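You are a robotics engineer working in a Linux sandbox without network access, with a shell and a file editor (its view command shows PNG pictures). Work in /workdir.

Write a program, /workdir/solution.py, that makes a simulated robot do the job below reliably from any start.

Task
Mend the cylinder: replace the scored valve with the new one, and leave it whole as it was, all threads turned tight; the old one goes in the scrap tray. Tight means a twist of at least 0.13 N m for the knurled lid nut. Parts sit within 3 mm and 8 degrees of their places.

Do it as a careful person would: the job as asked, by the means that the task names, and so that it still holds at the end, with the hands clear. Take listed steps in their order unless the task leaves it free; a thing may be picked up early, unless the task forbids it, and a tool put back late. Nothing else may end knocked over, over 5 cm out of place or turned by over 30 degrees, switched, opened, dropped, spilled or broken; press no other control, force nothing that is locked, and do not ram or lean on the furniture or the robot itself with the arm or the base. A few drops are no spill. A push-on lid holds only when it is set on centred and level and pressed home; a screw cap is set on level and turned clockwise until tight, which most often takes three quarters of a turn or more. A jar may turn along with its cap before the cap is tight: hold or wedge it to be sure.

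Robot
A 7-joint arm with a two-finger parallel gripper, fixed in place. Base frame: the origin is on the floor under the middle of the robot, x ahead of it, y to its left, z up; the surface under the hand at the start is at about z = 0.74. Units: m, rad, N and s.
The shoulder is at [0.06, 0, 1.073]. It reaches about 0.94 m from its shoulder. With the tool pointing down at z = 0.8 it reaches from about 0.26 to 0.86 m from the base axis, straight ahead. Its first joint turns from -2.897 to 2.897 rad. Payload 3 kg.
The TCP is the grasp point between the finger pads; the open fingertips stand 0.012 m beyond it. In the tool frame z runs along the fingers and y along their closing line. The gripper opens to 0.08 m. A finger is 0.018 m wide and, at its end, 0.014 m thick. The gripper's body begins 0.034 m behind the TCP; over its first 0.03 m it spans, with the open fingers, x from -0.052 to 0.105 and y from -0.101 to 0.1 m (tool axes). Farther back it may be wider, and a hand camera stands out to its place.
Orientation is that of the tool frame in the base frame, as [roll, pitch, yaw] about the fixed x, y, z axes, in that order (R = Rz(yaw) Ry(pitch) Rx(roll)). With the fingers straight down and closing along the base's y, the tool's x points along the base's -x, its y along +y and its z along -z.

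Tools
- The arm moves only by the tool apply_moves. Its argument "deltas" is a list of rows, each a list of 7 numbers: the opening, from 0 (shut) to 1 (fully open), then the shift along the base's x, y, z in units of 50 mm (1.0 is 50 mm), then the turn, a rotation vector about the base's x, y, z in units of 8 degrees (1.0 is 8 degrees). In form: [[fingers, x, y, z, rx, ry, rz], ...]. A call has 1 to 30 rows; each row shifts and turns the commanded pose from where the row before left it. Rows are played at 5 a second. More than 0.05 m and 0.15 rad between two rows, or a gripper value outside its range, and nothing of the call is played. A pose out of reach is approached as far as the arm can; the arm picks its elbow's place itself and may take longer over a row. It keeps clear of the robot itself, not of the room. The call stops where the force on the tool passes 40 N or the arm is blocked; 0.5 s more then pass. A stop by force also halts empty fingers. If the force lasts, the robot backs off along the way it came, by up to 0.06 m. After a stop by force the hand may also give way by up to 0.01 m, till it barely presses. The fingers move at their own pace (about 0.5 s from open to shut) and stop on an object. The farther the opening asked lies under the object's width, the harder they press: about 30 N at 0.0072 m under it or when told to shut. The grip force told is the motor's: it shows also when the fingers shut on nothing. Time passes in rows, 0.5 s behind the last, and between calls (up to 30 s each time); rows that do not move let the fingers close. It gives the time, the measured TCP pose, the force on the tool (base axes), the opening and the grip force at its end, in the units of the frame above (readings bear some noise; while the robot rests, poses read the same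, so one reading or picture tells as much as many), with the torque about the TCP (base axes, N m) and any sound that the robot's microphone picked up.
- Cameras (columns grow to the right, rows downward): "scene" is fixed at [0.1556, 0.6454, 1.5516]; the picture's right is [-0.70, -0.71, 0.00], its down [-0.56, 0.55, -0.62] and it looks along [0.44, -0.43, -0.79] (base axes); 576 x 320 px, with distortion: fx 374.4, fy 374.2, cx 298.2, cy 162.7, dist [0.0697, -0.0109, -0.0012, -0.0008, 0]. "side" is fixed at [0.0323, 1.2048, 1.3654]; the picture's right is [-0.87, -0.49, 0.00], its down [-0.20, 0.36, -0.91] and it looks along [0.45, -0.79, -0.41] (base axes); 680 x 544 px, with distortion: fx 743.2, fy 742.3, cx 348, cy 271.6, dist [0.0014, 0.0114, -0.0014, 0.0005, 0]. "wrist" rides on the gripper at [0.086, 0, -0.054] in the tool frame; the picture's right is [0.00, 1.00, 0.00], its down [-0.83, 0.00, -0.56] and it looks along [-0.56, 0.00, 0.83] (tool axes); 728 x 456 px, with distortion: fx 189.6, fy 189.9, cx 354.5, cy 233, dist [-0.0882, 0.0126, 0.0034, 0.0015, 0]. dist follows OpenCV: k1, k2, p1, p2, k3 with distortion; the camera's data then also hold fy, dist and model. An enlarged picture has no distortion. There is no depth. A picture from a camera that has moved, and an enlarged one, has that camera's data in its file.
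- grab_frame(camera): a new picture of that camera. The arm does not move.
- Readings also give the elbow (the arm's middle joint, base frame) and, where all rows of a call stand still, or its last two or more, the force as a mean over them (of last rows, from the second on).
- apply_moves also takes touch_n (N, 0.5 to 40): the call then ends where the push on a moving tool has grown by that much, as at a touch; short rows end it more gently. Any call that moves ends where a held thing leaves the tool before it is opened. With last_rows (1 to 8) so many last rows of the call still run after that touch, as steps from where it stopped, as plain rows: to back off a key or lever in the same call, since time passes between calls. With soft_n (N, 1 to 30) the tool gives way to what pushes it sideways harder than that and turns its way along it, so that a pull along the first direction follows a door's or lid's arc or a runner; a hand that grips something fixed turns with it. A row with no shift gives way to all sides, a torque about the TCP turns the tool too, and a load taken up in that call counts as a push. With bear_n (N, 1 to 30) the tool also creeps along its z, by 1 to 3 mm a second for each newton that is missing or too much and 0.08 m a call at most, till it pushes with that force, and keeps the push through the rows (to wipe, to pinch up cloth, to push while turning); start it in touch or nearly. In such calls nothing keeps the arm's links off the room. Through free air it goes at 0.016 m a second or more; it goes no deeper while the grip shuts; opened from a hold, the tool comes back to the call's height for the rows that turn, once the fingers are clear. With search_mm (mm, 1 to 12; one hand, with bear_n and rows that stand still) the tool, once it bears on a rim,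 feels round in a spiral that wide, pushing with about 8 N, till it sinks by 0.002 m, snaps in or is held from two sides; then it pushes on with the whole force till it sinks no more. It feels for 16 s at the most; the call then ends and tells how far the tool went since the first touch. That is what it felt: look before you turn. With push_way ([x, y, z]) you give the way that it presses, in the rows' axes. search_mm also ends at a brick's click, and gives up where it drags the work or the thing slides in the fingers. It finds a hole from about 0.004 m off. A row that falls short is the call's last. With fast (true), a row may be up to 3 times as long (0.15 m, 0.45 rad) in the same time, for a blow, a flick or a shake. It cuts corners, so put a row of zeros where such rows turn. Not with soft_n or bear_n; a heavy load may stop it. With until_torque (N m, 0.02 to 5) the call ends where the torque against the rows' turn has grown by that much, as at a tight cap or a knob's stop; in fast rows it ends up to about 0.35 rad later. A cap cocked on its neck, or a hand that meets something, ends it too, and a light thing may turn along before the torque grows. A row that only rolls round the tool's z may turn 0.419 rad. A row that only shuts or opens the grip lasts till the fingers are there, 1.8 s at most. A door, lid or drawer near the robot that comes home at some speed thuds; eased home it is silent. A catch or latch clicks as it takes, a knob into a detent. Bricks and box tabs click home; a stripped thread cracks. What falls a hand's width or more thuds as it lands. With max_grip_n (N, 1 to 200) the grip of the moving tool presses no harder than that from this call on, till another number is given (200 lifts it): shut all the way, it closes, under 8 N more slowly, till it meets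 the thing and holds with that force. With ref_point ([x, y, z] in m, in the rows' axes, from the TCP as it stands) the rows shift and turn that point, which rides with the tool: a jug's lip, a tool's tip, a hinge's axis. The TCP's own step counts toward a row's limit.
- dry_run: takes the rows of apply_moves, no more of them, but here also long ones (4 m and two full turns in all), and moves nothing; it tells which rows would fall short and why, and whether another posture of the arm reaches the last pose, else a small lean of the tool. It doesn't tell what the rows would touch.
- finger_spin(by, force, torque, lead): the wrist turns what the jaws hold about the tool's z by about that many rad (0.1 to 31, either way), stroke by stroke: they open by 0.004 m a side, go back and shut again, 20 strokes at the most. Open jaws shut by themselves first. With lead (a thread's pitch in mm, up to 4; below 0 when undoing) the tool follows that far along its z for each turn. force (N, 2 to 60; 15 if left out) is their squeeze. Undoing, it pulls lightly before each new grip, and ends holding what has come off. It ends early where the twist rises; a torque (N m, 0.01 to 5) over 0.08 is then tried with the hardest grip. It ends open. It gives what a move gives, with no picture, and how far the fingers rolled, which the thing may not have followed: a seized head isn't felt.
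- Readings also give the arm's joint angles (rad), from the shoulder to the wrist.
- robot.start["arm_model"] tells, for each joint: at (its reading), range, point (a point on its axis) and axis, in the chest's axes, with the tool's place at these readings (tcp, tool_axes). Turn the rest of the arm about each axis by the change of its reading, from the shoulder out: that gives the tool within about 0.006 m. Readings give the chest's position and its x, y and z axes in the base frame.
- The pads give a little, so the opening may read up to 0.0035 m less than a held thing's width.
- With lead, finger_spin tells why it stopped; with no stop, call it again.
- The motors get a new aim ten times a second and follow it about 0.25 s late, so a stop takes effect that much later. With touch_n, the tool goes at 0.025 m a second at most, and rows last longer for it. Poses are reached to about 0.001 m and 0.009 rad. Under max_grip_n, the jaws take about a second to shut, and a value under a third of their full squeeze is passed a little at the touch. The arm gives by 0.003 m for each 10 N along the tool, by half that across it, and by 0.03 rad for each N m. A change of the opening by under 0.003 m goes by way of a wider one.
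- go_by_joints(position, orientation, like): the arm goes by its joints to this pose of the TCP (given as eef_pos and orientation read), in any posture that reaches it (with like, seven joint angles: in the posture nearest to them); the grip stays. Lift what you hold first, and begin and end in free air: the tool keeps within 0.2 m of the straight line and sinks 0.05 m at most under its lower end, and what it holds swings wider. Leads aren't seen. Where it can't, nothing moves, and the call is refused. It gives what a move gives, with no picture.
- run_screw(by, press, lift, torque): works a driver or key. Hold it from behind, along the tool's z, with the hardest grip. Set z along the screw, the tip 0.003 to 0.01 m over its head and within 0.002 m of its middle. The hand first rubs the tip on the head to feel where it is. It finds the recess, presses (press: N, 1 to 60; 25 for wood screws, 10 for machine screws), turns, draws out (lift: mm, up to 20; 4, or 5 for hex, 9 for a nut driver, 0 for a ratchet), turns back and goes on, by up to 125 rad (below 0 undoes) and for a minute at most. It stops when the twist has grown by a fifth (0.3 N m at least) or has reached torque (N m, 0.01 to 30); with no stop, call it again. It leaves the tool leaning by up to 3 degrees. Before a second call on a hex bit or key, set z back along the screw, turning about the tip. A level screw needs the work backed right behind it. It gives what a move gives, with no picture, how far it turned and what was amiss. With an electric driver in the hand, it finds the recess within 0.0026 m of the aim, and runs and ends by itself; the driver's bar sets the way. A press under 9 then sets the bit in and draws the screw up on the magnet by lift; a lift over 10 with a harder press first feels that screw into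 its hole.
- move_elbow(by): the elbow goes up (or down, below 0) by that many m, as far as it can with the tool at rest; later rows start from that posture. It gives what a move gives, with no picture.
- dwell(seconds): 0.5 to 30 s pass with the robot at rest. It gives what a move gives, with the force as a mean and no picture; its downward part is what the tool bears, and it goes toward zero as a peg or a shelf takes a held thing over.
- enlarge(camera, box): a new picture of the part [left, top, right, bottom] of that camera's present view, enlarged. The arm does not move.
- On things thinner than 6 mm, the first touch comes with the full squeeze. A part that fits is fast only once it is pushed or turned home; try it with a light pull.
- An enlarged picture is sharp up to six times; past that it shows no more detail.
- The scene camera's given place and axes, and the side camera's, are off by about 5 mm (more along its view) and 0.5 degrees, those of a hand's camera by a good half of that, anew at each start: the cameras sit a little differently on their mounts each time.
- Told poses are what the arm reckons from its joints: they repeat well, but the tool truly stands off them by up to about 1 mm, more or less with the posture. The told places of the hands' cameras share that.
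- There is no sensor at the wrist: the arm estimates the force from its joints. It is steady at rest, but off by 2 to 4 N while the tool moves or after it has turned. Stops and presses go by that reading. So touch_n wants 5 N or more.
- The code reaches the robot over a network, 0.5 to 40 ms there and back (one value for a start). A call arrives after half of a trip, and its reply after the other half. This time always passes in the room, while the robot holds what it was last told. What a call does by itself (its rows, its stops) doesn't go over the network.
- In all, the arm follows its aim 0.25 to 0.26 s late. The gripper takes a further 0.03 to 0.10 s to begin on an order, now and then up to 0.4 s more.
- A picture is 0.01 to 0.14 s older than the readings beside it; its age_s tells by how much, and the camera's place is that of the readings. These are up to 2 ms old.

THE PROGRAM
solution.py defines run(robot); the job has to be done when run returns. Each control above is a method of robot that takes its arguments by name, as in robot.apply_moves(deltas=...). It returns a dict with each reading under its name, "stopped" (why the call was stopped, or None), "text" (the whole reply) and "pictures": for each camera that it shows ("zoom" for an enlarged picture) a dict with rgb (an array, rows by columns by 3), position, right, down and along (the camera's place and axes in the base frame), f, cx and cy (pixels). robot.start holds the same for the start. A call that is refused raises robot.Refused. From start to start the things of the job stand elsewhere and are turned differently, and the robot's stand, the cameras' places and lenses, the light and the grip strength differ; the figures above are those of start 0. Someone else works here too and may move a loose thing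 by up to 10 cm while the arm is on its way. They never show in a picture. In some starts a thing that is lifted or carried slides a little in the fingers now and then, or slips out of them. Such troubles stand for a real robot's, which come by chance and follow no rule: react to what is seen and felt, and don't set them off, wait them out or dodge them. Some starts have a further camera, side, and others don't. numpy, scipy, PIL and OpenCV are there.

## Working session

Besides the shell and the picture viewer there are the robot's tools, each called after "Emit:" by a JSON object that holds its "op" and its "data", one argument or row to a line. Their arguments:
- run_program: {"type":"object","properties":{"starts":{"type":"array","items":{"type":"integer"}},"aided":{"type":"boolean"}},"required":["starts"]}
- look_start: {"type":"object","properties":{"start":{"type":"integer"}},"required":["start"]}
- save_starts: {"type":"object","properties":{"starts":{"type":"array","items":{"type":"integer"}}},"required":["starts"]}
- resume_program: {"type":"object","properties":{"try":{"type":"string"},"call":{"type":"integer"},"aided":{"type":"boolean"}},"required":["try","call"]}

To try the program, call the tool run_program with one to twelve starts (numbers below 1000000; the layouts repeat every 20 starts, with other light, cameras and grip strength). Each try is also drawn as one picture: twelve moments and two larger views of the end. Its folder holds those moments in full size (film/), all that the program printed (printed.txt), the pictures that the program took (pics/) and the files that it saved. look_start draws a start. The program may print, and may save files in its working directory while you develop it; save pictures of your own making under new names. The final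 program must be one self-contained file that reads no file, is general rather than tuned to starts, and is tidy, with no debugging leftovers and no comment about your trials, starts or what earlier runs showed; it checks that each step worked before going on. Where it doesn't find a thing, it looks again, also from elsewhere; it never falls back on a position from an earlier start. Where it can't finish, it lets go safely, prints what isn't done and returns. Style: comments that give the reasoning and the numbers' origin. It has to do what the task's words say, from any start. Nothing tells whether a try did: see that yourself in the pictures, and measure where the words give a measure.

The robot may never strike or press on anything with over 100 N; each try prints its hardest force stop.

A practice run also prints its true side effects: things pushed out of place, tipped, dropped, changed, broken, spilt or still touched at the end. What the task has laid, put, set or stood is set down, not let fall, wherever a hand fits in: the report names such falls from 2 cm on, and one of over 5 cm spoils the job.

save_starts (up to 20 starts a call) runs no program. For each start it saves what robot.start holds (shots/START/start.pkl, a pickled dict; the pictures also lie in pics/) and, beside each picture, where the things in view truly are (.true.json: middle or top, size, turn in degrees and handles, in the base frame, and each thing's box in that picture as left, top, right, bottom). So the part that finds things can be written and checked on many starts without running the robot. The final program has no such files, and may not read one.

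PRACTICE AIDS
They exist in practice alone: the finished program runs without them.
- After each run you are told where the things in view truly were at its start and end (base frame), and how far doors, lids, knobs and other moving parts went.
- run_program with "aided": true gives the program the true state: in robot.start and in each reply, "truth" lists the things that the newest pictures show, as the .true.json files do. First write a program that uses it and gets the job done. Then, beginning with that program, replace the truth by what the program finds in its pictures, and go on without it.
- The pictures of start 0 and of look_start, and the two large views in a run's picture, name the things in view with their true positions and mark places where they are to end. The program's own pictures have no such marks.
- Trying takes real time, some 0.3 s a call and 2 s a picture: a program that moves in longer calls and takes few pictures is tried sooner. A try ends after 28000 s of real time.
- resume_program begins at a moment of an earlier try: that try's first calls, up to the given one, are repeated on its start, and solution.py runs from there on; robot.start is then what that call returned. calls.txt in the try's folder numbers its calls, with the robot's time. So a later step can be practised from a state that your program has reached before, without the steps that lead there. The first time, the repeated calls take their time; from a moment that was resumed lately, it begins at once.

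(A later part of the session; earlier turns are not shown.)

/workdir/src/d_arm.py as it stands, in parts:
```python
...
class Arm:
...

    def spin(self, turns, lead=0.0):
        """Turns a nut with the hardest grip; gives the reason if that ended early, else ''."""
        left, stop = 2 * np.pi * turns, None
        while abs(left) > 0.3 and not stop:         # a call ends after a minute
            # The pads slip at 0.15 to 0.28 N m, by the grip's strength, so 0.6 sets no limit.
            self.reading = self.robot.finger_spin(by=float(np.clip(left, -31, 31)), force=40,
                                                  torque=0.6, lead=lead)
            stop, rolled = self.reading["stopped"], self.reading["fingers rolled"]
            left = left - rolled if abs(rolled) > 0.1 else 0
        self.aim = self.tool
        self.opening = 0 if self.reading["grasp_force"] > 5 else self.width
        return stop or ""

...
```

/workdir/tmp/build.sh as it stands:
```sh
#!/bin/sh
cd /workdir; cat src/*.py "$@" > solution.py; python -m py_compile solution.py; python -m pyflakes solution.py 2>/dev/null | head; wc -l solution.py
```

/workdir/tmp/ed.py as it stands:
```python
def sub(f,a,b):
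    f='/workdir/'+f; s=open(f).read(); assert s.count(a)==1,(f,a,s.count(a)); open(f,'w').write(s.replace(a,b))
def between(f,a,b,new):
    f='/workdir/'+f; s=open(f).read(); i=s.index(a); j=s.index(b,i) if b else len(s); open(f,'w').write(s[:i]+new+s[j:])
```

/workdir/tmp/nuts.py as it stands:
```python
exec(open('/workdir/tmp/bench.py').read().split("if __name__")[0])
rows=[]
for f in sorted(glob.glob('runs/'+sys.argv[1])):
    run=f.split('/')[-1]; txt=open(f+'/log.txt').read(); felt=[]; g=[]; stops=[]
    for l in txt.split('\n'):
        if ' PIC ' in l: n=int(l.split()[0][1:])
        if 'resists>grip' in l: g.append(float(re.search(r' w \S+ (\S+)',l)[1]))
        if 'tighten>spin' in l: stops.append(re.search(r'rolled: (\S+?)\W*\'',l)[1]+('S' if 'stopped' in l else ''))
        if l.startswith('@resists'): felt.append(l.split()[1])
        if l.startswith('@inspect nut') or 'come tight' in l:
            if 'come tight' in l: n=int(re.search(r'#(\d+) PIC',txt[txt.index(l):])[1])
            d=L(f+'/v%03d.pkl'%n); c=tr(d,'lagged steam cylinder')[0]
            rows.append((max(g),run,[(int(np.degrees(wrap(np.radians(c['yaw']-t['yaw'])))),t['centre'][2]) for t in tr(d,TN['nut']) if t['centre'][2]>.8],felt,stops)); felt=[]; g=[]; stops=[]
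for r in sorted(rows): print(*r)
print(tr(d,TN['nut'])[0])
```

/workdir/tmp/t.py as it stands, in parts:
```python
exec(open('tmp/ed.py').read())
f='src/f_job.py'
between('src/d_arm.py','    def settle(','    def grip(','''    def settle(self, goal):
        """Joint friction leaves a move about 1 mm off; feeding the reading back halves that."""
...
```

```bash
cd /workdir && cat src/c_vision.py
```

```text
# ---------------------------------------------------------------- seeing

class View:
    """A picture without distortion, and the camera that took it."""

    def __init__(self, picture, mount_error=np.eye(4), screens=()):
        self.rgb, self.f = picture["rgb"], picture["f"]
        self.centre = np.array([picture["cx"], picture["cy"]])
        self.told = np.eye(4)
        axes = np.column_stack([picture[k] for k in ("right", "down", "along")])
        self.told[:3, :3] = Rotation.from_matrix(axes).as_matrix()
        self.told[:3, 3] = picture["position"]
        self.camera = self.told @ mount_error
        self.screens = list(screens)    # (shape, pose) of what may stand in the way
        if "dist" in picture:
            K = np.array([[self.f, 0, picture["cx"]], [0, self.f, picture["cy"]], [0, 0, 1]])
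            self.rgb = cv2.undistort(self.rgb, K, np.array(picture["dist"], float))
        self.slopes = slopes(self.rgb)

    def without(self, shape):
        """The same view, in which that shape hides nothing."""
        view = copy.copy(self)
        view.screens = [screen for screen in self.screens if screen[0] is not shape]
        return view

    def project(self, points):
        p = apply(inv(self.camera), points)
        return self.centre + self.f * p[..., :2] / np.maximum(p[..., 2:], 1e-3)

    def on_plane(self, pixels, z):
        xy = (np.asarray(pixels, float) - self.centre) / self.f
        ray = np.concatenate([xy, np.ones_like(xy[..., :1])], -1) @ self.camera[:3, :3].T
        return self.camera[:3, 3] + ray * (z - self.camera[2, 3]) / ray[..., 2:]

    def pixel_size(self, point):
        return max(apply(inv(self.camera), point)[2], 0.02) / self.f

    def sees(self, points):
        pixels = self.project(points)
        seen = np.all((pixels > 3) & (pixels < np.array(self.rgb.shape[1::-1]) - 4), -1)
        for shape, T in self.screens:
            seen &= ~shape.hides(T, points, self.camera[:3, 3])
        return seen

    def colours(self, points):
        """Hue (degrees), saturation and value (0 to 1) at those points that are seen."""
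        pixels = self.project(points[self.sees(points)])
        if len(pixels) == 0:
            return np.zeros((3, 1))
        return hsv(sample(self.rgb, pixels[None]))[:, 0]


def sample(image, pixels):
    return cv2.remap(image, pixels.astype(np.float32), None, cv2.INTER_LINEAR,
                     borderMode=cv2.BORDER_REPLICATE)


def hsv(rgb):
    return np.moveaxis(cv2.cvtColor(rgb.astype(np.float32) / 255, cv2.COLOR_RGB2HSV), -1, 0)


def slopes(rgb):
    """Gradients of the colours' logarithms: an edge is as strong in shade as in sun."""
    image = cv2.GaussianBlur(np.log(rgb.astype(np.float32) + 20), (0, 0), 0.9)
    return cv2.Scharr(image, -1, 1, 0) / 32, cv2.Scharr(image, -1, 0, 1) / 32


def edge_strength(gx, gy, nx, ny):
    """0 to 1: how clearly the colour changes along the normal, and only along it.

    Wood grain and sensor noise stay under 0.01 a pixel; the parts' edges pass 0.03.
    """
    slope = np.maximum(norm(gx * nx + gy * ny) - 1.5 * norm(gy * nx - gx * ny), 0)
    return slope ** 2 / (slope ** 2 + 0.02 ** 2), slope


def match_edges(view, shape, T, reach):
    """For each seen edge point of a shape, the picture's edge within reach (m) of it.

    Returns the points (shape's frame), their normals and matches in the picture,
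    and the strength of each match.
    """
    local, along = shape.outline(apply(inv(T), view.camera[:3, 3]))
    seen = view.sees(apply(T, local))
    local, along = local[seen], along[seen]
    if len(local) < 10:
        return np.zeros((0, 3)), np.zeros((0, 2)), np.zeros((0, 2)), np.zeros(0)
    pixels = view.project(apply(T, local))
    tangent = view.project(apply(T, local + 0.1 * MM * along)) - pixels
    normal = tangent[:, ::-1] * [1, -1] / (norm(tangent)[:, None] + 1e-9)
    span = max(reach / view.pixel_size(T[:3, 3]), 1.5)
    steps = np.linspace(-span, span, 2 * int(np.ceil(max(span, 6))) + 1)
    probes = pixels[:, None] + steps[:, None] * normal[:, None]
    gx, gy = (sample(g, probes) for g in view.slopes)
    strength, slope = edge_strength(gx, gy, normal[:, None, :1], normal[:, None, 1:])
    peak = (slope[:, 1:-1] >= slope[:, :-2]) & (slope[:, 1:-1] > slope[:, 2:])
    merit = peak * strength[:, 1:-1] * (1 - 0.5 * (steps[1:-1] / span) ** 2)
    rows, best = np.arange(len(local)), merit.argmax(1) + 1
    before, top, after = (slope[rows, best + k] for k in (-1, 0, 1))
    vertex = np.clip((after - before) / (2 * (2 * top - before - after) + 1e-9), -0.5, 0.5)
    found = pixels + (steps[best] + vertex * (steps[1] - steps[0]))[:, None] * normal
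    return local, normal, found, strength[rows, best] * peak[rows, best - 1]


def robust_step(residuals, count, weights, scale, stiffness, pull=0.0):
    """Gauss-Newton from zero for count unknowns; misses beyond scale lose their say."""
    r = residuals(np.zeros(count))
    J = np.column_stack([(residuals(1e-5 * e) - r) / 1e-5 for e in np.eye(count)])
    x = np.zeros(count)
    for _ in range(4):
        w = weights / (1 + ((r + J @ x) / scale) ** 2) ** 2
        x = -np.linalg.solve(J.T @ (w[:, None] * J) + np.diag(stiffness),
                             J.T @ (w * r) + stiffness * pull)
    return x


ON_BENCH = (0, 1, 5)            # what a fit may change, of x, y, z and the turns about them
UPRIGHT = (0, 1, 2, 5)
FREE = (0, 1, 2, 3, 4, 5)


def nudged(T, x, freedom, axes=np.eye(3)):
    change = np.zeros(6)
    change[list(freedom)] = x
    moved = pose(turn=axes @ change[3:]) @ T
    moved[:3, 3] = T[:3, 3] + axes @ change[:3]
    return moved


def support(view, shape, T):
    """The share of a shape's edges in view that the picture shows within 0.45 mm."""
    strength = match_edges(view, shape, T, 0.45 * MM)[3]
    return strength.sum() / max(len(strength), 0.15 * len(shape.points))


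def edge_length(view, shape, T):
    """The mm of edge that a pose explains, less those that it wrongly expects.

    A plain side of a thing matches some of the edges of its other sides, so that the
    support alone cannot tell which way up it lies.
    """
    local, _, _, strength = match_edges(view, shape, T, 0.45 * MM)
    cells = np.round(view.project(apply(T, local)) * view.pixel_size(T[:3, 3]) / MM)
    _, cell, count = np.unique(cells, axis=0, return_inverse=True, return_counts=True)
    return np.sum((2 * strength - 1) / count[cell.ravel()])


def fit(views, shape, T, freedom, reaches=(2, 1.5, 1, 0.7, 0.5, 0.5), axes=np.eye(3)):
    """Draws a pose onto the pictures' edges (reaches in mm); gives it and its support."""
    for reach in reaches:
        matches = [match_edges(view, shape, T, reach * MM) for view in views]
        sizes = [view.pixel_size(T[:3, 3]) for view in views]

        def misses(x):
            moved = nudged(T, x, freedom, axes)
            return np.concatenate([size * np.sum((view.project(apply(moved, p)) - q) * n, 1)
                                   for view, size, (p, n, q, _) in zip(views, sizes, matches)])

        weights = np.concatenate([m[3] for m in matches])
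        damping = np.array([0.02, 0.02, 0.02, 1e-5, 1e-5, 1e-5])[list(freedom)]
        scale = max(0.7 * reach * MM, min(sizes))
        T = nudged(T, robust_step(misses, len(freedom), weights, scale, damping), freedom, axes)
    return T, np.mean([support(view, shape, T) for view in views])


def polish(view, shape, T, freedom):
    """A bright bevel has two edges and a fit may take the wrong one: tries beside it too."""
    return max((fit([view], shape, shifted(T, (x, y, 0)), freedom, (0.5, 0.5))
                for x, y in itertools.product((0, 0.7 * MM, -0.7 * MM), repeat=2)), key=by_support)


def by_support(found):
    return found[1]


def calibrate(views, shape, T, freedom):
    """Finds how the wrist camera truly sits, from views of one thing from all round.

    A mount error turns with the wrist while the thing stays, so the two can be told
    apart. Returns the error, the thing's pose and the views' median support.
    """
    error = np.zeros(6)
    # The mount is off by about 3 mm and 0.3 degrees; misses are counted in pixels.
    stiffness = np.r_[np.full(3, 0.003 ** -2), np.full(3, 0.005 ** -2), np.ones(len(freedom))] * 9

    def mount(e):
        for view in views:
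            view.camera = view.told @ pose(e[:3], e[3:])

    # The first matches come from each view's own fit, which absorbs the mount error.
    mount(error)
    own = [max((fit([view], shape, guess, UPRIGHT) for guess in search(view, shape, T, 0.015)),
               key=by_support, default=(T, 0))[0] for view in views]
    for reach in (0.6, 0.8, 0.5, 0.4, 0.4):
        matches = [match_edges(view, shape, S, reach * MM) for view, S in zip(views, own)]

        def misses(x):
            mount(error + x[:6])
            moved = nudged(T, x[6:], freedom)
            return np.concatenate([np.sum((view.project(apply(moved, p)) - q) * n, 1)
                                   for view, (p, n, q, _) in zip(views, matches)])

        x = robust_step(misses, len(stiffness), np.concatenate([m[3] for m in matches]),
                        1.5 if own[0] is T else 100, stiffness,
                        np.r_[error, np.zeros(len(freedom))])
        error, T = error + x[:6], nudged(T, x[6:], freedom)
        mount(error)
        own = [T] * len(views)
    return pose(error[:3], error[3:]), T, np.median([support(view, shape, T) for view in views])


def plan_view(view, middle, radius, cell):
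    """The picture redrawn on the level plane through middle, and that grid's points."""
    ticks = np.arange(-int(radius / cell), int(radius / cell) + 1) * cell
    x, y = np.meshgrid(ticks, ticks)
    grid = np.stack([x, y, 0 * x], -1) + middle
    shrink = cell / view.pixel_size(middle)
    rgb = cv2.GaussianBlur(view.rgb, (0, 0), 0.4 * shrink) if shrink > 1.3 else view.rgb
    return sample(rgb, view.project(grid)), grid


def search(view, shape, T, radius, count=3):
    """The likeliest poses of a shape lying as T does, but anywhere within radius, at any yaw.

    Redrawn on the plane of the shape's top, that face looks the same everywhere, so one
    template for each yaw can be slid over maps of the edges in twelve directions.
    """
    top = apply(T, shape.points)[:, 2].max() if shape.face is None else T[2, 3] + shape.face
    middle = np.r_[T[:2, 3], top]
    cell = max(shape.radius / 45, radius / 300, 0.6 * view.pixel_size(middle))
    near, margin = int(radius / cell), int(1.6 * shape.radius / cell) + 2
    gx, gy = slopes(plan_view(view, middle, (near + margin + 0.5) * cell, cell)[0])
    maps = [cv2.blur(cv2.dilate(edge_strength(0.6 * gx, 0.6 * gy, np.float32(np.cos(a)),
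                                              np.float32(np.sin(a)))[0], None), (3, 3))
            for a in np.arange(12) * np.pi / 12]
    size = 2 * near + 1
    best, best_yaw = np.zeros((size, size), np.float32), np.zeros((size, size))
    for yaw in np.arange(0, shape.symmetry if abs(T[2, 2]) > 0.9 else 2 * np.pi, np.radians(5)):
        turned = nudged(T, [yaw], [5])
        local, along = shape.outline(apply(inv(turned), view.camera[:3, 3]))
        points, ahead = apply(turned, local), apply(turned, local + MM * along)
        keep = np.flatnonzero(abs(points[:, 2] - top) < (MM if radius > 0.04 else 1))
        keep = keep[::len(keep) // 100 + 1]
        points, ahead = (view.on_plane(view.project(p[keep]), top) for p in (points, ahead))
        bins = np.round(np.arctan2(*(ahead - points)[:, 1::-1].T) * 12 / np.pi + 6).astype(int) % 12
        cells = np.clip(np.round((points - middle)[:, :2] / cell).astype(int), -margin, margin)
        score = np.zeros_like(best)
        for (i, j), b in zip(cells + margin, bins):
            score += maps[b][j:j + size, i:i + size]
        score /= max(len(bins), 1)
        best_yaw[score > best] = yaw
        best = np.maximum(best, score)
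    peaks = np.argwhere((best == ndimage.maximum_filter(best, int(0.5 * shape.radius / cell) + 2))
                        & (best > 0.2))
    peaks = sorted(map(tuple, peaks), key=lambda p: -best[p])[:count]
    return [nudged(T, [(i - near) * cell, (j - near) * cell, best_yaw[j, i]], ON_BENCH)
            for j, i in peaks]


def green_spots(view, z):
    """Where the picture's largest green patches are, if they lie at height z."""
    hue, saturation, value = hsv(view.rgb)
    green = (abs(hue - 125) < 40) & (saturation > 0.45) & (value > 0.1)
    labels, _ = ndimage.label(ndimage.binary_dilation(green, iterations=2))
    largest = np.argsort(-np.bincount(labels.ravel())[1:])[:5] + 1
    return [view.on_plane(np.argwhere(labels == k).mean(0)[::-1], z) for k in largest]


def lone_spots(view, middle):
    """Where small things may lie, whichever way up; the clear and near ones first.

    Such a thing has a colour found nowhere on a ring 30 mm round it, as rims and corners do not.
    """
    plan, grid = plan_view(view, middle, 0.42, 2 * MM)
    image = cv2.GaussianBlur(np.log(plan + np.float32(20)), (0, 0), 1)
    odd = np.inf
    for a in np.radians(np.arange(0, 360, 6)):
        neighbour = np.roll(image, (round(15 * np.cos(a)), round(15 * np.sin(a))), (0, 1))
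        odd = np.minimum(odd, norm(image - neighbour))
    odd = cv2.GaussianBlur(odd * view.sees(grid), (0, 0), 3)
    peaks = (odd == ndimage.maximum_filter(odd, 11)) & (odd > 0.08)
    return grid[peaks][np.argsort(-odd[peaks] / (0.1 + norm(grid[peaks] - middle)))]


def card_foot(view, origin):
    """The pose of the card's foot: a 0.42 m line behind origin where wood turns to white."""
    along = np.arange(-0.45, 0.45, 0.01)
    sides = [[(x, y, 0) for x in along] for y in (0.006, -0.006)]
    best, foot = 0.15, None
    for yaw, back in itertools.product(np.radians(range(-24, 25)), np.arange(0.1, 0.3, 0.003)):
        T = origin @ level((0, -back, 0), yaw)
        colours = np.log(sample(view.rgb, view.project(apply(T, sides))) + 20.0)
        warmth = colours[..., 0] - colours[..., 2]
        step = np.clip(warmth[0] - warmth[1], -0.3, 0.3)
        score = ndimage.uniform_filter1d(step, 42, mode="constant")
        if score.max() > best:
            best, foot = score.max(), T @ pose((along[score.argmax()], 0, 0))
    return foot


def bare_ground(view, middle):
    """Points of the largest edgeless area round middle, and how far each is from an edge.

    Wood grain and shadows change the colours' logarithms by up to 0.1 in 4 mm, things by 0.3.
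    """
    cell = 4 * MM
    plan, grid = plan_view(view, middle, 0.32, cell)
    labels, _ = ndimage.label((np.hypot(*map(norm, slopes(plan))) < 0.17) & view.sees(grid))
    bare = labels == np.bincount(labels.ravel())[1:].argmax() + 1
    room = ndimage.distance_transform_edt(np.pad(bare, 1))[1:-1, 1:-1] * cell
    return grid[::3, ::3].reshape(-1, 3), room[::3, ::3].ravel()
```

```bash
cd /workdir && ls runs | tail -30 | tr '\n' ' '; echo; grep -h "finger_spin\|'by'" runs/015_*/log.txt | grep -v lead | cut -c1-420 | head -8; echo; grep -h "'by'" runs/01[0-4]_*/log.txt | grep -v lead | cut -c1-420 | head -5
```

```text
012_start13 012_start16 012_start18 012_start19 012_start2 012_start4 012_start5 012_start6 012_start8 012_start9 013_start0 013_start1 013_start10 013_start11 013_start13 013_start18 013_start19 013_start2 013_start3 013_start4 013_start6 013_start9 014_start19 015_start0 015_start1 015_start18 015_start5 015_start6 015_start8 015_start9 
#234 _run>spin {'by': 3, 'force': 40, 'torque': 0.3} t 250.1 [620.1 315.4 842.9] [3.138, -0.002, 1.719] F [0.9, -0.1, -4.8] Tz -0.4 w 0.0287 0.0 q7 1.847 ['fingers rolled: 3.002', 'strokes: 2']
#234 _run>spin {'by': 3, 'force': 40, 'torque': 0.3} t 247.9 [619.8 365.7 843.2] [-3.138, -0.004, 1.718] F [-0.9, -0.3, 2.1] Tz 0.18 w 0.0287 0.1 q7 1.92 ['fingers rolled: 3.002', 'strokes: 2']
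#236 _run>spin {'by': 3, 'force': 40, 'torque': 0.3} t 249.9 [321.5 626.1 843.2] [3.141, 0.002, 2.492] F [5.5, -0.1, 0.6] Tz 0.0 w 0.0288 0.1 q7 1.834 ['fingers rolled: 3.002', 'strokes: 2']
#234 _run>spin {'by': 3, 'force': 40, 'torque': 0.3} t 248.3 [669.2 265.7 844. ] [3.141, -0.005, 1.716] F [3.9, 9.1, 2.1] Tz 0.44 w 0.0288 0.0 q7 1.676 ['fingers rolled: 3.002', 'strokes: 2']
#234 _run>spin {'by': 3, 'force': 40, 'torque': 0.3} t 249.6 [ 591.3 -285.7  843.8] [3.14, -0.002, 0.918] F [1.6, -0.4, 4.7] Tz -0.3 w 0.0288 0.1 q7 1.576 ['fingers rolled: 3.002', 'strokes: 2']
#234 _run>spin {'by': 3, 'force': 40, 'torque': 0.3} t 252.6 [720.  314.2 843.5] [-3.14, 0.0, 1.715] F [-1.4, 5.1, 1.2] Tz 0.05 w 0.0286 0.0 q7 1.747 ['fingers rolled: 3.002', 'strokes: 2']
#234 _run>spin {'by': 3, 'force': 40, 'torque': 0.3} t 253.6 [669.7 266.9 843.2] [3.14, -0.004, 1.71] F [6.3, -4.6, -3.9] Tz -0.57 w 0.0289 0.1 q7 1.773 ['fingers rolled: 3.002', 'strokes: 2']

#141 _run>_twist_tests>spin {'by': -1, 'force': 60} t 163.0 [589.3 424.1 840.5] [-3.142, -0.005, -1.548] F [-0.5, 0.8, 0.7] Tz 0.04 w 0.0287 0.1 q7 -0.599 ['fingers rolled: -0.035', 'strokes: 2', 'stopped: it turns too hard, or the strokes slip, at about 0.21 N m']
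#148 _run>_twist_tests>spin {'by': -1, 'force': 60} t 199.6 [590.8 424.2 841.2] [-3.141, -0.004, 3.02] F [-1.5, 0.8, 1.7] Tz 0.12 w 0.0287 0.0 q7 0.81 ['fingers rolled: -0.035', 'strokes: 2', 'stopped: it turns too hard, or the strokes slip, at about 0.23 N m']
#143 _run>_twist_tests>spin {'by': -1, 'force': 60} t 163.4 [640.6 373.9 842.8] [3.142, 0.003, -0.569] F [-0.5, -2.3, -1.6] Tz 0.06 w 0.0286 0.1 q7 -1.719 ['fingers rolled: -0.995', 'strokes: 1']
#150 _run>_twist_tests>spin {'by': -1, 'force': 60} t 192.9 [640.6 374.4 842.7] [3.14, 0.002, -1.298] F [-0.3, -1.1, -1.7] Tz 0.2 w 0.0286 0.1 q7 -1.058 ['fingers rolled: -0.995', 'strokes: 1']
#145 _run>_twist_tests>spin {'by': -1, 'force': 60} t 165.4 [589.5 323.  841.1] [3.141, 0.003, -0.567] F [2.0, -0.2, -0.2] Tz -0.08 w 0.0286 0.0 q7 -1.695 ['fingers rolled: -0.995', 'strokes: 1']
```

```bash
cd /workdir && python - <<'E'
exec(open('tmp/ed.py').read())
sub('src/d_arm.py','def spin(self, turns, lead=0.0):','def spin(self, turns, **thread):')
sub('src/d_arm.py','torque=0.6, lead=lead)','torque=0.6, **thread)')
E
tmp/build.sh tmp/footer.py; grep -n "rolled" tmp/*.py | head -5
```

```text
1608 solution.py
tmp/drop1.py:16:        arm.settle(T0); arm.spin(by=-1,force=60); log('@T3',force,arm.spin(by=5,force=force,lead=1,torque=0.2),arm.reading['text'].split('fingers rolled')[1][:24].replace('\n',' '))
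tmp/nuts.py:8:        if 'tighten>spin' in l: stops.append(re.search(r'rolled: (\S+?)\W*\'',l)[1]+('S' if 'stopped' in l else ''))
tmp/t.py:19:            stop, rolled = self.reading["stopped"], self.reading["fingers rolled"]
tmp/t.py:20:            left = left - rolled if abs(rolled) > 0.1 else 0
```

Emit:
{"op": "run_program", "data": {
  "starts": [6,9,11,19,5,7,8,12,14,15,16,17],
  "aided": true
}}

```text
start 6: the program ran to its end; ended at 1434 s after 1105 calls; force stops 0; side effects: chest nut2 on the floor; picture: runs/016_start6/film.png
truly, at the start (base frame, m): new valve middle [0.68, -0.386, 0.747], turned 51.0 degrees; green valve chest middle [0.601, -0.255, 0.811], turned -135.0 degrees; valve chest lid middle [0.601, -0.255, 0.824], turned -135.0 degrees; knurled lid nut middle [0.591, -0.286, 0.834], turned -135.0 degrees; knurled lid nut middle [0.611, -0.224, 0.834], turned -135.0 degrees; scrap tray top [0.453, -0.413, 0.744], turned -156.0 degrees; scrap tray middle [0.453, -0.413, 0.746], turned -156.0 degrees
truly, at the end (base frame, m): new valve middle [0.601, -0.254, 0.809], turned 45.0 degrees; green valve chest middle [0.6, -0.254, 0.811], turned -135.0 degrees; valve chest lid middle [0.461, -0.048, 0.744], turned -52.0 degrees; knurled lid nut middle [0.496, -0.155, 0.746], turned -135.0 degrees; knurled lid nut middle [1.612, 0.862, 0.009], turned -138.0 degrees; scored valve middle [0.451, -0.417, 0.751], turned -136.0 degrees; scrap tray top [0.453, -0.413, 0.744], turned -156.0 degrees; lagged steam cylinder middle [0.601, -0.254, 0.789], turned -135.0 degrees; scrap tray middle [0.453, -0.413, 0.746], turned -156.0 degrees; shallow blue tray middle [0.782, -0.099, 0.746], turned -135.0 degrees
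The nut: it slipped out of the fingers.
The nut: it slipped out of the fingers.
The nut: it is no longer where it was.
The new valve: it needs a new grip before it can be fitted.
The lid: it slipped out of the fingers.
The lid: it is no longer where it was.
The lid: it is no longer where it was.
The lid: it is no longer where it was.
Stopped, as the hand cannot get at the lid where it lies. Not done: fit the lid; screw a nut on tight; screw a nut on tight; check the scrap tray; make sure that both nuts are tight.

start 9: the program ran to its end; ended at 1131 s after 506 calls; force stops 0; side effects: none; picture: runs/016_start9/film.png
truly, at the start (base frame, m): new valve middle [0.59, 0.508, 0.751], turned 5.0 degrees; green valve chest middle [0.655, 0.295, 0.811], turned -90.0 degrees; valve chest lid middle [0.655, 0.295, 0.824], turned -90.0 degrees; knurled lid nut middle [0.67, 0.266, 0.834], turned -90.0 degrees; knurled lid nut middle [0.64, 0.324, 0.834], turned -90.0 degrees; scrap tray top [0.641, 0.111, 0.744], turned -104.0 degrees; scrap tray middle [0.641, 0.111, 0.746], turned -104.0 degrees
truly, at the end (base frame, m): new valve middle [0.651, 0.294, 0.809], turned 90.0 degrees; green valve chest middle [0.652, 0.295, 0.811], turned -90.0 degrees; valve chest lid middle [0.651, 0.295, 0.824], turned -90.0 degrees; knurled lid nut middle [0.667, 0.266, 0.834], turned -116.0 degrees; knurled lid nut middle [0.637, 0.324, 0.834], turned -119.0 degrees; scored valve middle [0.64, 0.105, 0.751], turned -91.0 degrees; scrap tray top [0.641, 0.111, 0.744], turned -104.0 degrees; scrap tray middle [0.641, 0.111, 0.746], turned -104.0 degrees; lagged steam cylinder middle [0.652, 0.295, 0.789], turned -90.0 degrees; valve chest leaflet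 middle [0.976, 0.178, 0.873], turned -91.0 degrees
Stopped, as a nut is down on the lid but was not felt to take the whole twist. Not done: make sure that both nuts are tight.

start 11: the program ran to its end; ended at 1124 s after 488 calls; force stops 0; side effects: none; picture: runs/016_start11/film.png
truly, at the start (base frame, m): new valve middle [0.694, 0.577, 0.751], turned -124.0 degrees; green valve chest middle [0.705, 0.395, 0.811], turned -90.0 degrees; valve chest lid middle [0.705, 0.395, 0.824], turned -90.0 degrees; knurled lid nut middle [0.72, 0.366, 0.834], turned -90.0 degrees; knurled lid nut middle [0.69, 0.424, 0.834], turned -90.0 degrees; scrap tray top [0.684, 0.155, 0.744], turned -100.0 degrees
truly, at the end (base frame, m): new valve middle [0.704, 0.395, 0.809], turned -90.0 degrees; green valve chest middle [0.704, 0.395, 0.811], turned -90.0 degrees; valve chest lid middle [0.704, 0.396, 0.824], turned -90.0 degrees; knurled lid nut middle [0.719, 0.366, 0.834], turned -119.0 degrees; knurled lid nut middle [0.689, 0.424, 0.834], turned -118.0 degrees; scored valve middle [0.683, 0.154, 0.751], turned -90.0 degrees; scrap tray top [0.684, 0.155, 0.744], turned -100.0 degrees; scrap tray middle [0.684, 0.155, 0.746], turned -100.0 degrees; lagged steam cylinder middle [0.704, 0.395, 0.789], turned -90.0 degrees; valve chest leaflet middle [1.004, 0.257, 0.873], turned -91.0 degrees
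The new valve: it needs a new grip before it can be fitted.
The new valve is in, both nuts are tight and the old valve is in the scrap tray.

start 19: the program ran to its end; ended at 1349 s after 706 calls; force stops 0; side effects: none; picture: runs/016_start19/film.png
truly, at the start (base frame, m): new valve middle [0.618, -0.092, 0.747], turned 31.0 degrees; green valve chest middle [0.707, -0.148, 0.811], turned -135.0 degrees; valve chest lid middle [0.707, -0.148, 0.824], turned -135.0 degrees; knurled lid nut middle [0.697, -0.18, 0.834], turned -135.0 degrees; knurled lid nut middle [0.717, -0.117, 0.834], turned -135.0 degrees; scrap tray top [0.56, -0.305, 0.744], turned -132.0 degrees
truly, at the end (base frame, m): new valve middle [0.706, -0.148, 0.809], turned 45.0 degrees; green valve chest middle [0.706, -0.149, 0.811], turned -135.0 degrees; valve chest lid middle [0.705, -0.148, 0.824], turned -136.0 degrees; knurled lid nut middle [0.696, -0.179, 0.834], turned -163.0 degrees; knurled lid nut middle [0.716, -0.117, 0.834], turned -167.0 degrees; scored valve middle [0.56, -0.308, 0.751], turned -135.0 degrees; scrap tray top [0.56, -0.305, 0.744], turned -132.0 degrees; scrap tray middle [0.56, -0.305, 0.746], turned -132.0 degrees; lagged steam cylinder middle [0.706, -0.148, 0.789], turned -135.0 degrees; valve chest leaflet middle [0.816, -0.45, 0.873], turned -132.0 degrees
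The new valve: it needs a new grip before it can be fitted.
The chest: it does not go down into its place.
The chest: it slipped out of the fingers.
The chest: it does not go down into its place.
The nut: it is no longer where it was.
The new valve is in, both nuts are tight and the old valve is in the scrap tray.

start 5: the program ran to its end; ended at 1211 s after 643 calls; force stops 0; side effects: none; picture: runs/016_start5/film.png
truly, at the start (base frame, m): new valve middle [0.524, 0.152, 0.747], turned -71.0 degrees; green valve chest middle [0.655, 0.295, 0.811], turned -90.0 degrees; valve chest lid middle [0.655, 0.295, 0.824], turned -90.0 degrees; knurled lid nut middle [0.67, 0.266, 0.834], turned -90.0 degrees; knurled lid nut middle [0.64, 0.324, 0.834], turned -90.0 degrees; scrap tray top [0.627, 0.057, 0.744], turned -85.0 degrees
truly, at the end (base frame, m): new valve middle [0.653, 0.294, 0.809], turned -90.0 degrees; green valve chest middle [0.653, 0.294, 0.811], turned -91.0 degrees; valve chest lid middle [0.653, 0.295, 0.824], turned -91.0 degrees; knurled lid nut middle [0.668, 0.265, 0.834], turned -118.0 degrees; knurled lid nut middle [0.638, 0.323, 0.834], turned -120.0 degrees; scored valve middle [0.629, 0.054, 0.751], turned -90.0 degrees; scrap tray top [0.627, 0.057, 0.744], turned -85.0 degrees; scrap tray middle [0.627, 0.057, 0.746], turned -85.0 degrees; lagged steam cylinder middle [0.653, 0.294, 0.789], turned -90.0 degrees; valve chest leaflet middle [0.939, 0.183, 0.873], turned -99.0 degrees
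The lid: it does not go down into its place.
The lid: it does not go down into its place.
The new valve is in, both nuts are tight and the old valve is in the scrap tray.

start 7: the program ran to its end; ended at 1323 s after 670 calls; force stops 0; side effects: none; picture: runs/016_start7/film.png
truly, at the start (base frame, m): new valve middle [0.661, 0.559, 0.751], turned -86.0 degrees; green valve chest middle [0.655, 0.295, 0.811], turned -90.0 degrees; valve chest lid middle [0.655, 0.295, 0.824], turned -90.0 degrees; knurled lid nut middle [0.67, 0.266, 0.834], turned -90.0 degrees; knurled lid nut middle [0.64, 0.324, 0.834], turned -90.0 degrees; scrap tray top [0.628, 0.038, 0.744], turned -55.0 degrees
truly, at the end (base frame, m): new valve middle [0.653, 0.295, 0.809], turned -90.0 degrees; green valve chest middle [0.653, 0.294, 0.811], turned -90.0 degrees; valve chest lid middle [0.653, 0.294, 0.824], turned -90.0 degrees; knurled lid nut middle [0.668, 0.266, 0.834], turned -113.0 degrees; knurled lid nut middle [0.638, 0.324, 0.834], turned -121.0 degrees; scored valve middle [0.629, 0.033, 0.751], turned -90.0 degrees; scrap tray top [0.628, 0.038, 0.744], turned -55.0 degrees; scrap tray middle [0.628, 0.038, 0.746], turned -55.0 degrees; lagged steam cylinder middle [0.653, 0.295, 0.789], turned -90.0 degrees; valve chest leaflet middle [0.933, 0.147, 0.873], turned -82.0 degrees
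The new valve: it needs a new grip before it can be fitted.
The chest: it does not go down into its place.
The chest: it does not go down into its place.
The new valve is in, both nuts are tight and the old valve is in the scrap tray.

start 8: the program ran to its end; ended at 1057 s after 464 calls; force stops 0; side effects: none; picture: runs/016_start8/film.png
truly, at the start (base frame, m): new valve middle [0.599, 0.417, 0.747], turned -13.0 degrees; green valve chest middle [0.705, 0.345, 0.811], turned -90.0 degrees; valve chest lid middle [0.705, 0.345, 0.824], turned -90.0 degrees; knurled lid nut middle [0.72, 0.316, 0.834], turned -90.0 degrees; knurled lid nut middle [0.69, 0.374, 0.834], turned -90.0 degrees; scrap tray top [0.677, 0.137, 0.744], turned -102.0 degrees
truly, at the end (base frame, m): new valve middle [0.703, 0.344, 0.809], turned 90.0 degrees; green valve chest middle [0.704, 0.344, 0.811], turned -90.0 degrees; valve chest lid middle [0.704, 0.344, 0.824], turned -90.0 degrees; knurled lid nut middle [0.718, 0.315, 0.834], turned -120.0 degrees; knurled lid nut middle [0.689, 0.373, 0.834], turned -119.0 degrees; scored valve middle [0.682, 0.136, 0.751], turned -90.0 degrees; scrap tray top [0.677, 0.137, 0.744], turned -102.0 degrees; scrap tray middle [0.677, 0.137, 0.746], turned -102.0 degrees; lagged steam cylinder middle [0.703, 0.344, 0.789], turned -90.0 degrees; valve chest leaflet middle [0.983, 0.198, 0.873], turned -97.0 degrees
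The new valve is in, both nuts are tight and the old valve is in the scrap tray.

start 12: the program ran to its end; ended at 1085 s after 473 calls; force stops 0; side effects: none; picture: runs/016_start12/film.png
truly, at the start (base frame, m): new valve middle [0.498, 0.446, 0.747], turned -162.0 degrees; green valve chest middle [0.655, 0.345, 0.811], turned -90.0 degrees; valve chest lid middle [0.655, 0.345, 0.824], turned -90.0 degrees; knurled lid nut middle [0.67, 0.316, 0.834], turned -90.0 degrees; knurled lid nut middle [0.64, 0.374, 0.834], turned -90.0 degrees; scrap tray top [0.694, 0.164, 0.744], turned -88.0 degrees; lagged steam cylinder middle [0.655, 0.345, 0.789], turned -90.0 degrees; scrap tray middle [0.694, 0.164, 0.746], turned -88.0 degrees
truly, at the end (base frame, m): new valve middle [0.653, 0.345, 0.809], turned -90.0 degrees; green valve chest middle [0.654, 0.344, 0.811], turned -90.0 degrees; valve chest lid middle [0.654, 0.345, 0.824], turned -90.0 degrees; knurled lid nut middle [0.669, 0.316, 0.834], turned -177.0 degrees; knurled lid nut middle [0.639, 0.374, 0.834], turned -124.0 degrees; scored valve middle [0.692, 0.162, 0.751], turned -90.0 degrees; scrap tray top [0.694, 0.164, 0.744], turned -88.0 degrees; scrap tray middle [0.694, 0.164, 0.746], turned -88.0 degrees; lagged steam cylinder middle [0.654, 0.345, 0.789], turned -90.0 degrees; valve chest leaflet middle [0.934, 0.195, 0.873], turned -95.0 degrees
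The new valve is in, both nuts are tight and the old valve is in the scrap tray.

start 14: the program ran to its end; ended at 1084 s after 496 calls; force stops 0; side effects: none; picture: runs/016_start14/film.png
truly, at the start (base frame, m): new valve middle [0.536, 0.496, 0.747], turned -2.0 degrees; green valve chest middle [0.705, 0.295, 0.811], turned -90.0 degrees; valve chest lid middle [0.705, 0.295, 0.824], turned -90.0 degrees; knurled lid nut middle [0.72, 0.266, 0.834], turned -90.0 degrees; knurled lid nut middle [0.69, 0.324, 0.834], turned -90.0 degrees; scrap tray top [0.723, 0.091, 0.744], turned -110.0 degrees; scrap tray middle [0.723, 0.091, 0.746], turned -110.0 degrees
truly, at the end (base frame, m): new valve middle [0.704, 0.296, 0.809], turned -90.0 degrees; green valve chest middle [0.705, 0.295, 0.811], turned -90.0 degrees; valve chest lid middle [0.704, 0.296, 0.824], turned -90.0 degrees; knurled lid nut middle [0.719, 0.267, 0.834], turned -117.0 degrees; knurled lid nut middle [0.689, 0.325, 0.834], turned -122.0 degrees; scored valve middle [0.726, 0.084, 0.751], turned -90.0 degrees; scrap tray top [0.723, 0.091, 0.744], turned -110.0 degrees; scrap tray middle [0.723, 0.091, 0.746], turned -110.0 degrees; lagged steam cylinder middle [0.704, 0.296, 0.789], turned -90.0 degrees; valve chest leaflet middle [0.996, 0.204, 0.873], turned -94.0 degrees
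The lid: it slipped out of the fingers.
The new valve is in, both nuts are tight and the old valve is in the scrap tray.

start 15: the program ran to its end; ended at 1021 s after 443 calls; force stops 0; side effects: none; picture: runs/016_start15/film.png
truly, at the start (base frame, m): new valve middle [0.605, 0.461, 0.751], turned 58.0 degrees; green valve chest middle [0.655, 0.245, 0.811], turned -90.0 degrees; valve chest lid middle [0.655, 0.245, 0.824], turned -90.0 degrees; knurled lid nut middle [0.67, 0.216, 0.834], turned -90.0 degrees; knurled lid nut middle [0.64, 0.274, 0.834], turned -90.0 degrees; scrap tray top [0.685, 0.06, 0.744], turned -125.0 degrees
truly, at the end (base frame, m): new valve middle [0.654, 0.245, 0.809], turned 90.0 degrees; green valve chest middle [0.654, 0.245, 0.811], turned -90.0 degrees; valve chest lid middle [0.654, 0.245, 0.824], turned -90.0 degrees; knurled lid nut middle [0.669, 0.216, 0.834], turned -111.0 degrees; knurled lid nut middle [0.639, 0.274, 0.834], turned -117.0 degrees; scored valve middle [0.682, 0.056, 0.751], turned -90.0 degrees; scrap tray top [0.685, 0.06, 0.744], turned -125.0 degrees; scrap tray middle [0.685, 0.06, 0.746], turned -125.0 degrees; lagged steam cylinder middle [0.654, 0.245, 0.789], turned -90.0 degrees; valve chest leaflet middle [0.948, 0.157, 0.873], turned -87.0 degrees
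The new valve is in, both nuts are tight and the old valve is in the scrap tray.

start 16: the program ran to its end; ended at 1090 s after 483 calls; force stops 0; side effects: none; picture: runs/016_start16/film.png
truly, at the start (base frame, m): new valve middle [0.511, 0.493, 0.747], turned -16.0 degrees; green valve chest middle [0.605, 0.395, 0.811], turned -90.0 degrees; valve chest lid middle [0.605, 0.395, 0.824], turned -90.0 degrees; knurled lid nut middle [0.62, 0.366, 0.834], turned -90.0 degrees; knurled lid nut middle [0.59, 0.424, 0.834], turned -90.0 degrees; scrap tray top [0.645, 0.196, 0.744], turned -105.0 degrees
truly, at the end (base frame, m): new valve middle [0.604, 0.396, 0.809], turned -90.0 degrees; green valve chest middle [0.604, 0.396, 0.811], turned -90.0 degrees; valve chest lid middle [0.604, 0.396, 0.824], turned -91.0 degrees; knurled lid nut middle [0.619, 0.367, 0.834], turned -124.0 degrees; knurled lid nut middle [0.589, 0.425, 0.834], turned -123.0 degrees; scored valve middle [0.645, 0.191, 0.751], turned -91.0 degrees; scrap tray top [0.645, 0.196, 0.744], turned -105.0 degrees; scrap tray middle [0.645, 0.196, 0.746], turned -105.0 degrees; lagged steam cylinder middle [0.604, 0.396, 0.789], turned -90.0 degrees; valve chest leaflet middle [0.907, 0.298, 0.873], turned -85.0 degrees
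The nut: it is no longer where it was.
The new valve is in, both nuts are tight and the old valve is in the scrap tray.

start 17: the program ran to its end; ended at 1062 s after 483 calls; force stops 0; side effects: none; picture: runs/016_start17/film.png
truly, at the start (base frame, m): new valve middle [0.569, 0.496, 0.751], turned 66.0 degrees; green valve chest middle [0.605, 0.295, 0.811], turned -90.0 degrees; valve chest lid middle [0.605, 0.295, 0.824], turned -90.0 degrees; knurled lid nut middle [0.62, 0.266, 0.834], turned -90.0 degrees; knurled lid nut middle [0.59, 0.324, 0.834], turned -90.0 degrees; scrap tray top [0.616, 0.107, 0.744], turned -80.0 degrees; lagged steam cylinder middle [0.605, 0.295, 0.789], turned -90.0 degrees; shallow blue tray middle [0.629, 0.536, 0.746], turned -101.0 degrees
truly, at the end (base frame, m): new valve middle [0.604, 0.295, 0.809], turned 91.0 degrees; green valve chest middle [0.605, 0.295, 0.811], turned -90.0 degrees; valve chest lid middle [0.605, 0.295, 0.824], turned -90.0 degrees; knurled lid nut middle [0.619, 0.266, 0.834], turned -115.0 degrees; knurled lid nut middle [0.589, 0.324, 0.834], turned -115.0 degrees; scored valve middle [0.616, 0.106, 0.751], turned -90.0 degrees; scrap tray top [0.616, 0.107, 0.744], turned -80.0 degrees; scrap tray middle [0.616, 0.107, 0.746], turned -80.0 degrees; lagged steam cylinder middle [0.604, 0.295, 0.789], turned -90.0 degrees; valve chest leaflet middle [0.922, 0.156, 0.873], turned -88.0 degrees
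The new valve is in, both nuts are tight and the old valve is in the scrap tray.
```

```bash
cd /workdir; cat tmp/lg.py | head -20; python tmp/nuts.py '016_*'; grep -n "PRINT" runs/016_start6/log.txt
```

```text
import sys,re
# usage: lg.py run pattern before after [nth] [filter]
run,pat,b,a=sys.argv[1:5]; nth=int(sys.argv[5]) if len(sys.argv)>5 else 0
flt=sys.argv[6] if len(sys.argv)>6 else '^@|PRINT|TRUE (knurled|new|valve chest lid|green|scored)|stopped'
Ls=[];pic=''
for l in open('/workdir/runs/%s/log.txt'%run):
    if ' PIC ' in l: pic=l.split()[0]
    if re.search(flt,l):
        l=l.rstrip()
        if l.startswith(('@rec','@check','@insp','@sight')): l=pic+l
        l=re.sub(r"\{'by[^}]*\}|\{'touch_n': |the force on the tool changed.*|\(the readings.*|; the commanded.*|'stops so far[^']*',?",'',l)
        l=re.sub(r'\s+',' ',l).replace('[ ','[').replace(' ]',']').replace("'",'').replace('knurled lid ','').replace('recognise','rec').replace(',','')
        Ls.append(l[:210])
idx=[i for i,l in enumerate(Ls) if re.search(pat,l)]
i=idx[nth]; print('==',run); print('\n'.join(Ls[max(0,i-int(b)):i+int(a)+1]))
26.1 016_start7 [(22, 0.834), (31, 0.834)] ['2', '4'] ['19.024', '9.25', '6.283', '6.283']
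26.4 016_start11 [(29, 0.834), (27, 0.834)] ['4'] ['18.5', '9.774', '6.283']
26.4 016_start7 [(24, 0.834)] ['4'] ['19.024', '9.25', '6.283']
26.6 016_start11 [(29, 0.834)] ['2', '3'] ['18.675', '9.599', '6.283', '6.283']
27.3 016_start15 [(20, 0.834), (27, 0.834)] ['3'] ['19.024', '9.25', '6.283']
27.3 016_start15 [(22, 0.834)] ['4'] ['19.199', '9.076', '6.283']
27.3 016_start5 [(27, 0.834), (29, 0.834)] ['4'] ['19.024', '9.25', '6.283']
27.6 016_start9 [(26, 0.834), (29, 0.834)] ['0', '2', '1'] ['19.024', '9.25', '6.283', '6.283', '6.283']
27.8 016_start9 [(26, 0.834)] ['3'] ['19.024', '9.25', '6.283']
27.9 016_start5 [(27, 0.834)] ['3'] ['19.024', '9.25', '6.283']
31.4 016_start17 [(24, 0.834)] ['4'] ['19.199', '7.226S', '6.283']
31.5 016_start17 [(24, 0.834), (24, 0.834)] ['4'] ['19.024', '7.33S', '6.283']
35.5 016_start16 [(34, 0.834), (33, 0.834)] ['4'] ['18.675', '9.599', '3.211S']
35.5 016_start16 [(35, 0.834)] ['4'] ['18.85', '9.425', '6.283']
41.3 016_start12 [(86, 0.834)] ['4'] ['19.024', '7.959S', '6.283']
41.5 016_start12 [(86, 0.834), (34, 0.834)] ['4'] ['18.85', '7.243S', '6.283']
42.2 016_start19 [(27, 0.834), (31, 0.834)] ['4'] ['18.85', '9.425', '6.283']
42.6 016_start19 [(29, 0.834)] ['4'] ['19.024', '6.894S', '6.283']
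43.3 016_start8 [(29, 0.834), (29, 0.834)] ['4'] ['18.675', '6.981S', '3.211S']
44.0 016_start8 [(29, 0.834)] ['4'] ['18.85', '9.425', '6.283']
44.4 016_start14 [(27, 0.834), (31, 0.834)] ['4'] ['18.85', '7.243S', '3.84S']
44.5 016_start14 [(27, 0.834)] ['3'] ['19.024', '6.72S', '3.334S']
{'name': 'knurled lid nut', 'centre': [0.667, 0.266, 0.834], 'size': [0.019, 0.019, 0.013], 'yaw': -116.0, 'tilt': 0, 'foot_top_z': [0.828, 0.841]}
133:PRINT The nut: it slipped out of the fingers.
175:PRINT The nut: it slipped out of the fingers.
192:PRINT The nut: it is no longer where it was.
484:PRINT The new valve: it needs a new grip before it can be fitted.
668:PRINT The lid: it slipped out of the fingers.
976:PRINT The lid: it is no longer where it was.
1114:PRINT The lid: it is no longer where it was.
1415:PRINT The lid: it is no longer where it was.
1634:PRINT Stopped, as the hand cannot get at the lid where it lies. Not done: fit the lid; screw a nut on tight; screw a nut on tight; check the scrap tray; make sure that both nuts are tight.
```

View /workdir/runs/016_start6/film.png

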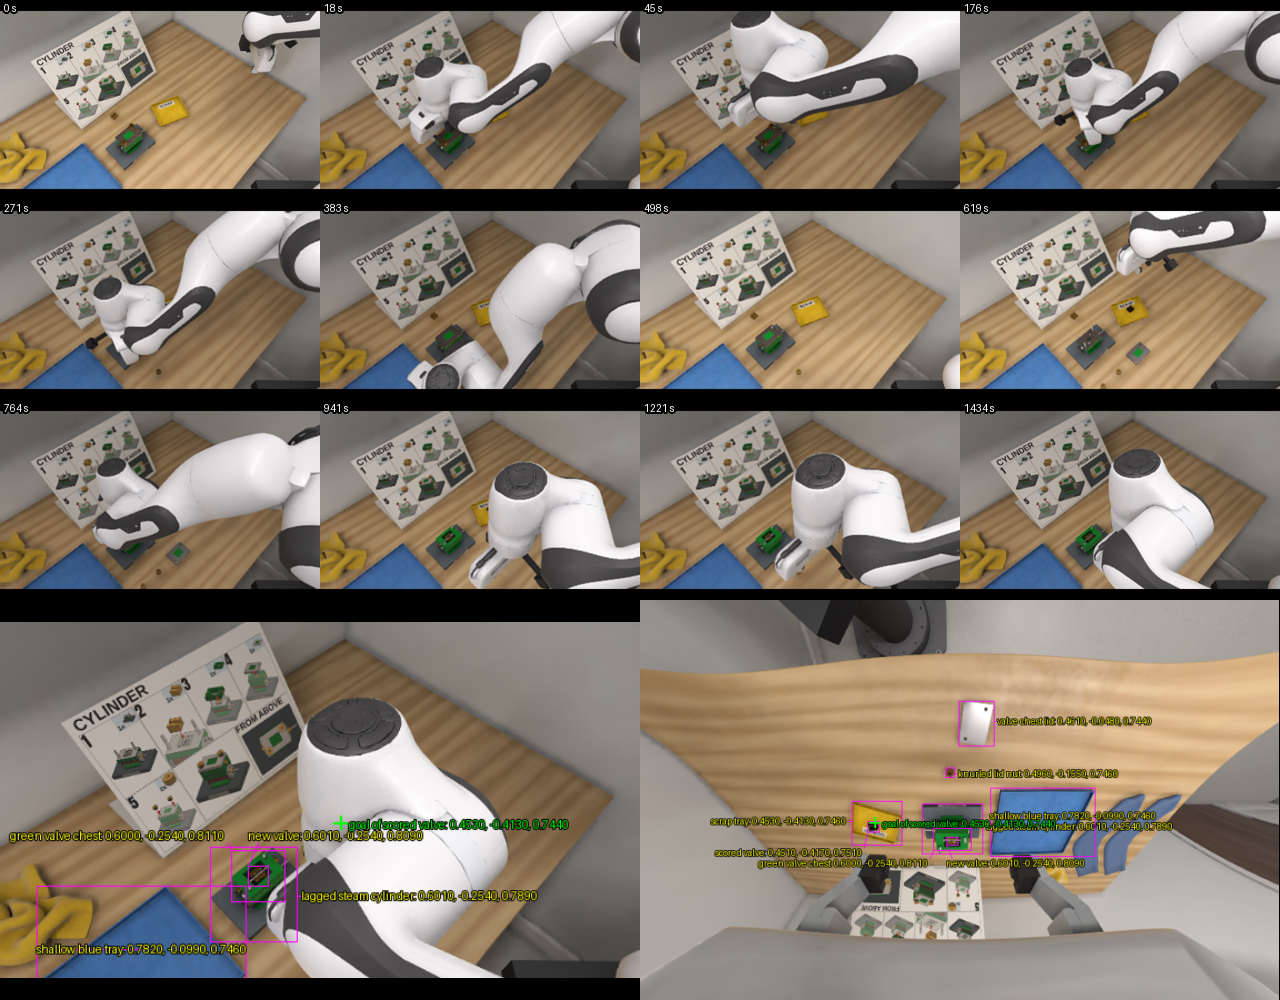

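```bash
cd /workdir && python tmp/lg.py 016_start6 'PRINT The lid: it slipped' 14 40 0 '^@|PRINT|TRUE (knurled|valve chest lid)|stopped|seat' | cut -c1-230
```

```text
== 016_start6
 TRUE valve chest lid 0.424 -0.226 0.863 -135.0 0
#438 fit_on>seat>visit_cylinder>travel>move t 786.0 [600.6 -255.2 875.4] [3.136 0.0 -2.361] F [-0.5 0.6 -3.2] Tz 0.0 w 0.0539 25.3 q7 -1.347
 TRUE valve chest lid 0.6 -0.255 0.865 -135.0 0
#439 fit_on>seat>visit_cylinder>travel>move t 786.7 [600.9 -254.8 875.6] [3.138 0.0 -2.361] F [-0.7 0.9 -3.2] Tz 0.0 w 0.0539 25.0 q7 -1.347
 TRUE valve chest lid 0.6 -0.254 0.865 -135.0 0
#440 fit_on>seat>visit_cylinder>sight_cylinder>look>look t 787.7 [600.9 -254.9 875.7] [3.138 0.0 -2.361] F [-0.5 1.0 -3.1] Tz 0.02 w 0.0539 25.1 q7 -1.347
#441 PIC fit_on>seat>visit_cylinder>sight_cylinder>look>look
@cylinder_in [601. -254.7 811.4] [0. 0. 45.1] 0.43
#442 fit_on>seat>visit_cylinder>overviews>rise_to_view>move t 789.4 [600.4 -254.5 1041.4] [3.136 -0.002 -2.36] F [0.3 -1.0 -3.5] Tz -0.19 w 0.0539 25.2 q7 -1.267
 TRUE valve chest lid 0.6 -0.254 1.031 -135.0 0
#443 fit_on>seat>visit_cylinder>overviews>rise_to_view>move t 792.5 [567.1 -219.6 1043.3] [-3.14 0.0 2.375] F [2.4 -1.4 1.8] Tz -0.29 w 0.0 19.5 q7 0.344 [heard: thud stopped in row 12: the held thing left the 
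 TRUE valve chest lid 0.461 -0.048 0.744 -52.0 180
 TRUE nut 0.685 0.038 0.75 70.0 78
@seat ? NameError("name offset is not defined")
PRINT The lid: it slipped out of the fingers.
 TRUE nut 0.959 0.288 0.749 -143.0 90
 TRUE nut 1.202 0.491 0.051 43.0 89
 TRUE nut 1.376 0.649 0.009 42.0 90
 TRUE nut 1.485 0.747 0.009 -138.0 90
#448@rec lid [567. -220. 1034.] 0
 TRUE nut 1.568 0.822 0.009 -138.0 90
 TRUE nut 1.603 0.854 0.009 42.0 90
 TRUE nut 1.612 0.862 0.009 -138.0 90
#454@rec lid [604. -250. 823.] 0
#456@rec lid [462. -48. 743.] (0.68 125 [461.9 -48.7 744.4] [0. 0. -52.1])
#458@rec lid [485. -429. 747.] 0
#460@rec lid [452. -408. 762.] 0
#462@rec lid [596. -252. 823.] 0
#464@rec lid [494. -157. 756.] 0
#466@rec lid [580. -238. 771.] 0
#468@rec lid [560. -258. 784.] 0
#470@rec lid [618. -224. 823.] 0
#472@rec lid [564. -285. 776.] 0
#474@rec lid [605. -214. 785.] 0
#476@rec lid [602. -255. 823.] 0
#482@rec lid [598. -264. 823.] 0
#484@rec lid [462. -47. 743.] 0
#486@rec lid [623. -237. 823.] 0
#488@rec lid [598. -252. 823.] 0
#490@rec lid [573. -287. 788.] 0
#492@rec lid [496. -159. 756.] 0
#494@rec lid [627. -228. 823.] 0
#496@rec lid [964. -164. 743.] 0
#498@rec lid [583. -321. 759.] 0
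#500@rec lid [304. 201. 743.] 0
#502@rec lid [550. -290. 759.] 0
#504@rec lid [601. -255. 823.] 0
#510@rec lid [604. -245. 823.] 0
#512@rec lid [602. -266. 823.] 0
#514@rec lid [492. -430. 747.] 0
#516@rec lid [600. -255. 823.] 0
#518@rec lid [455. -414. 755.] 0
#520@rec lid [502. -158. 756.] 0
#522@rec lid [572. -284. 800.] 0
#524@rec lid [547. -290. 759.] 0
```

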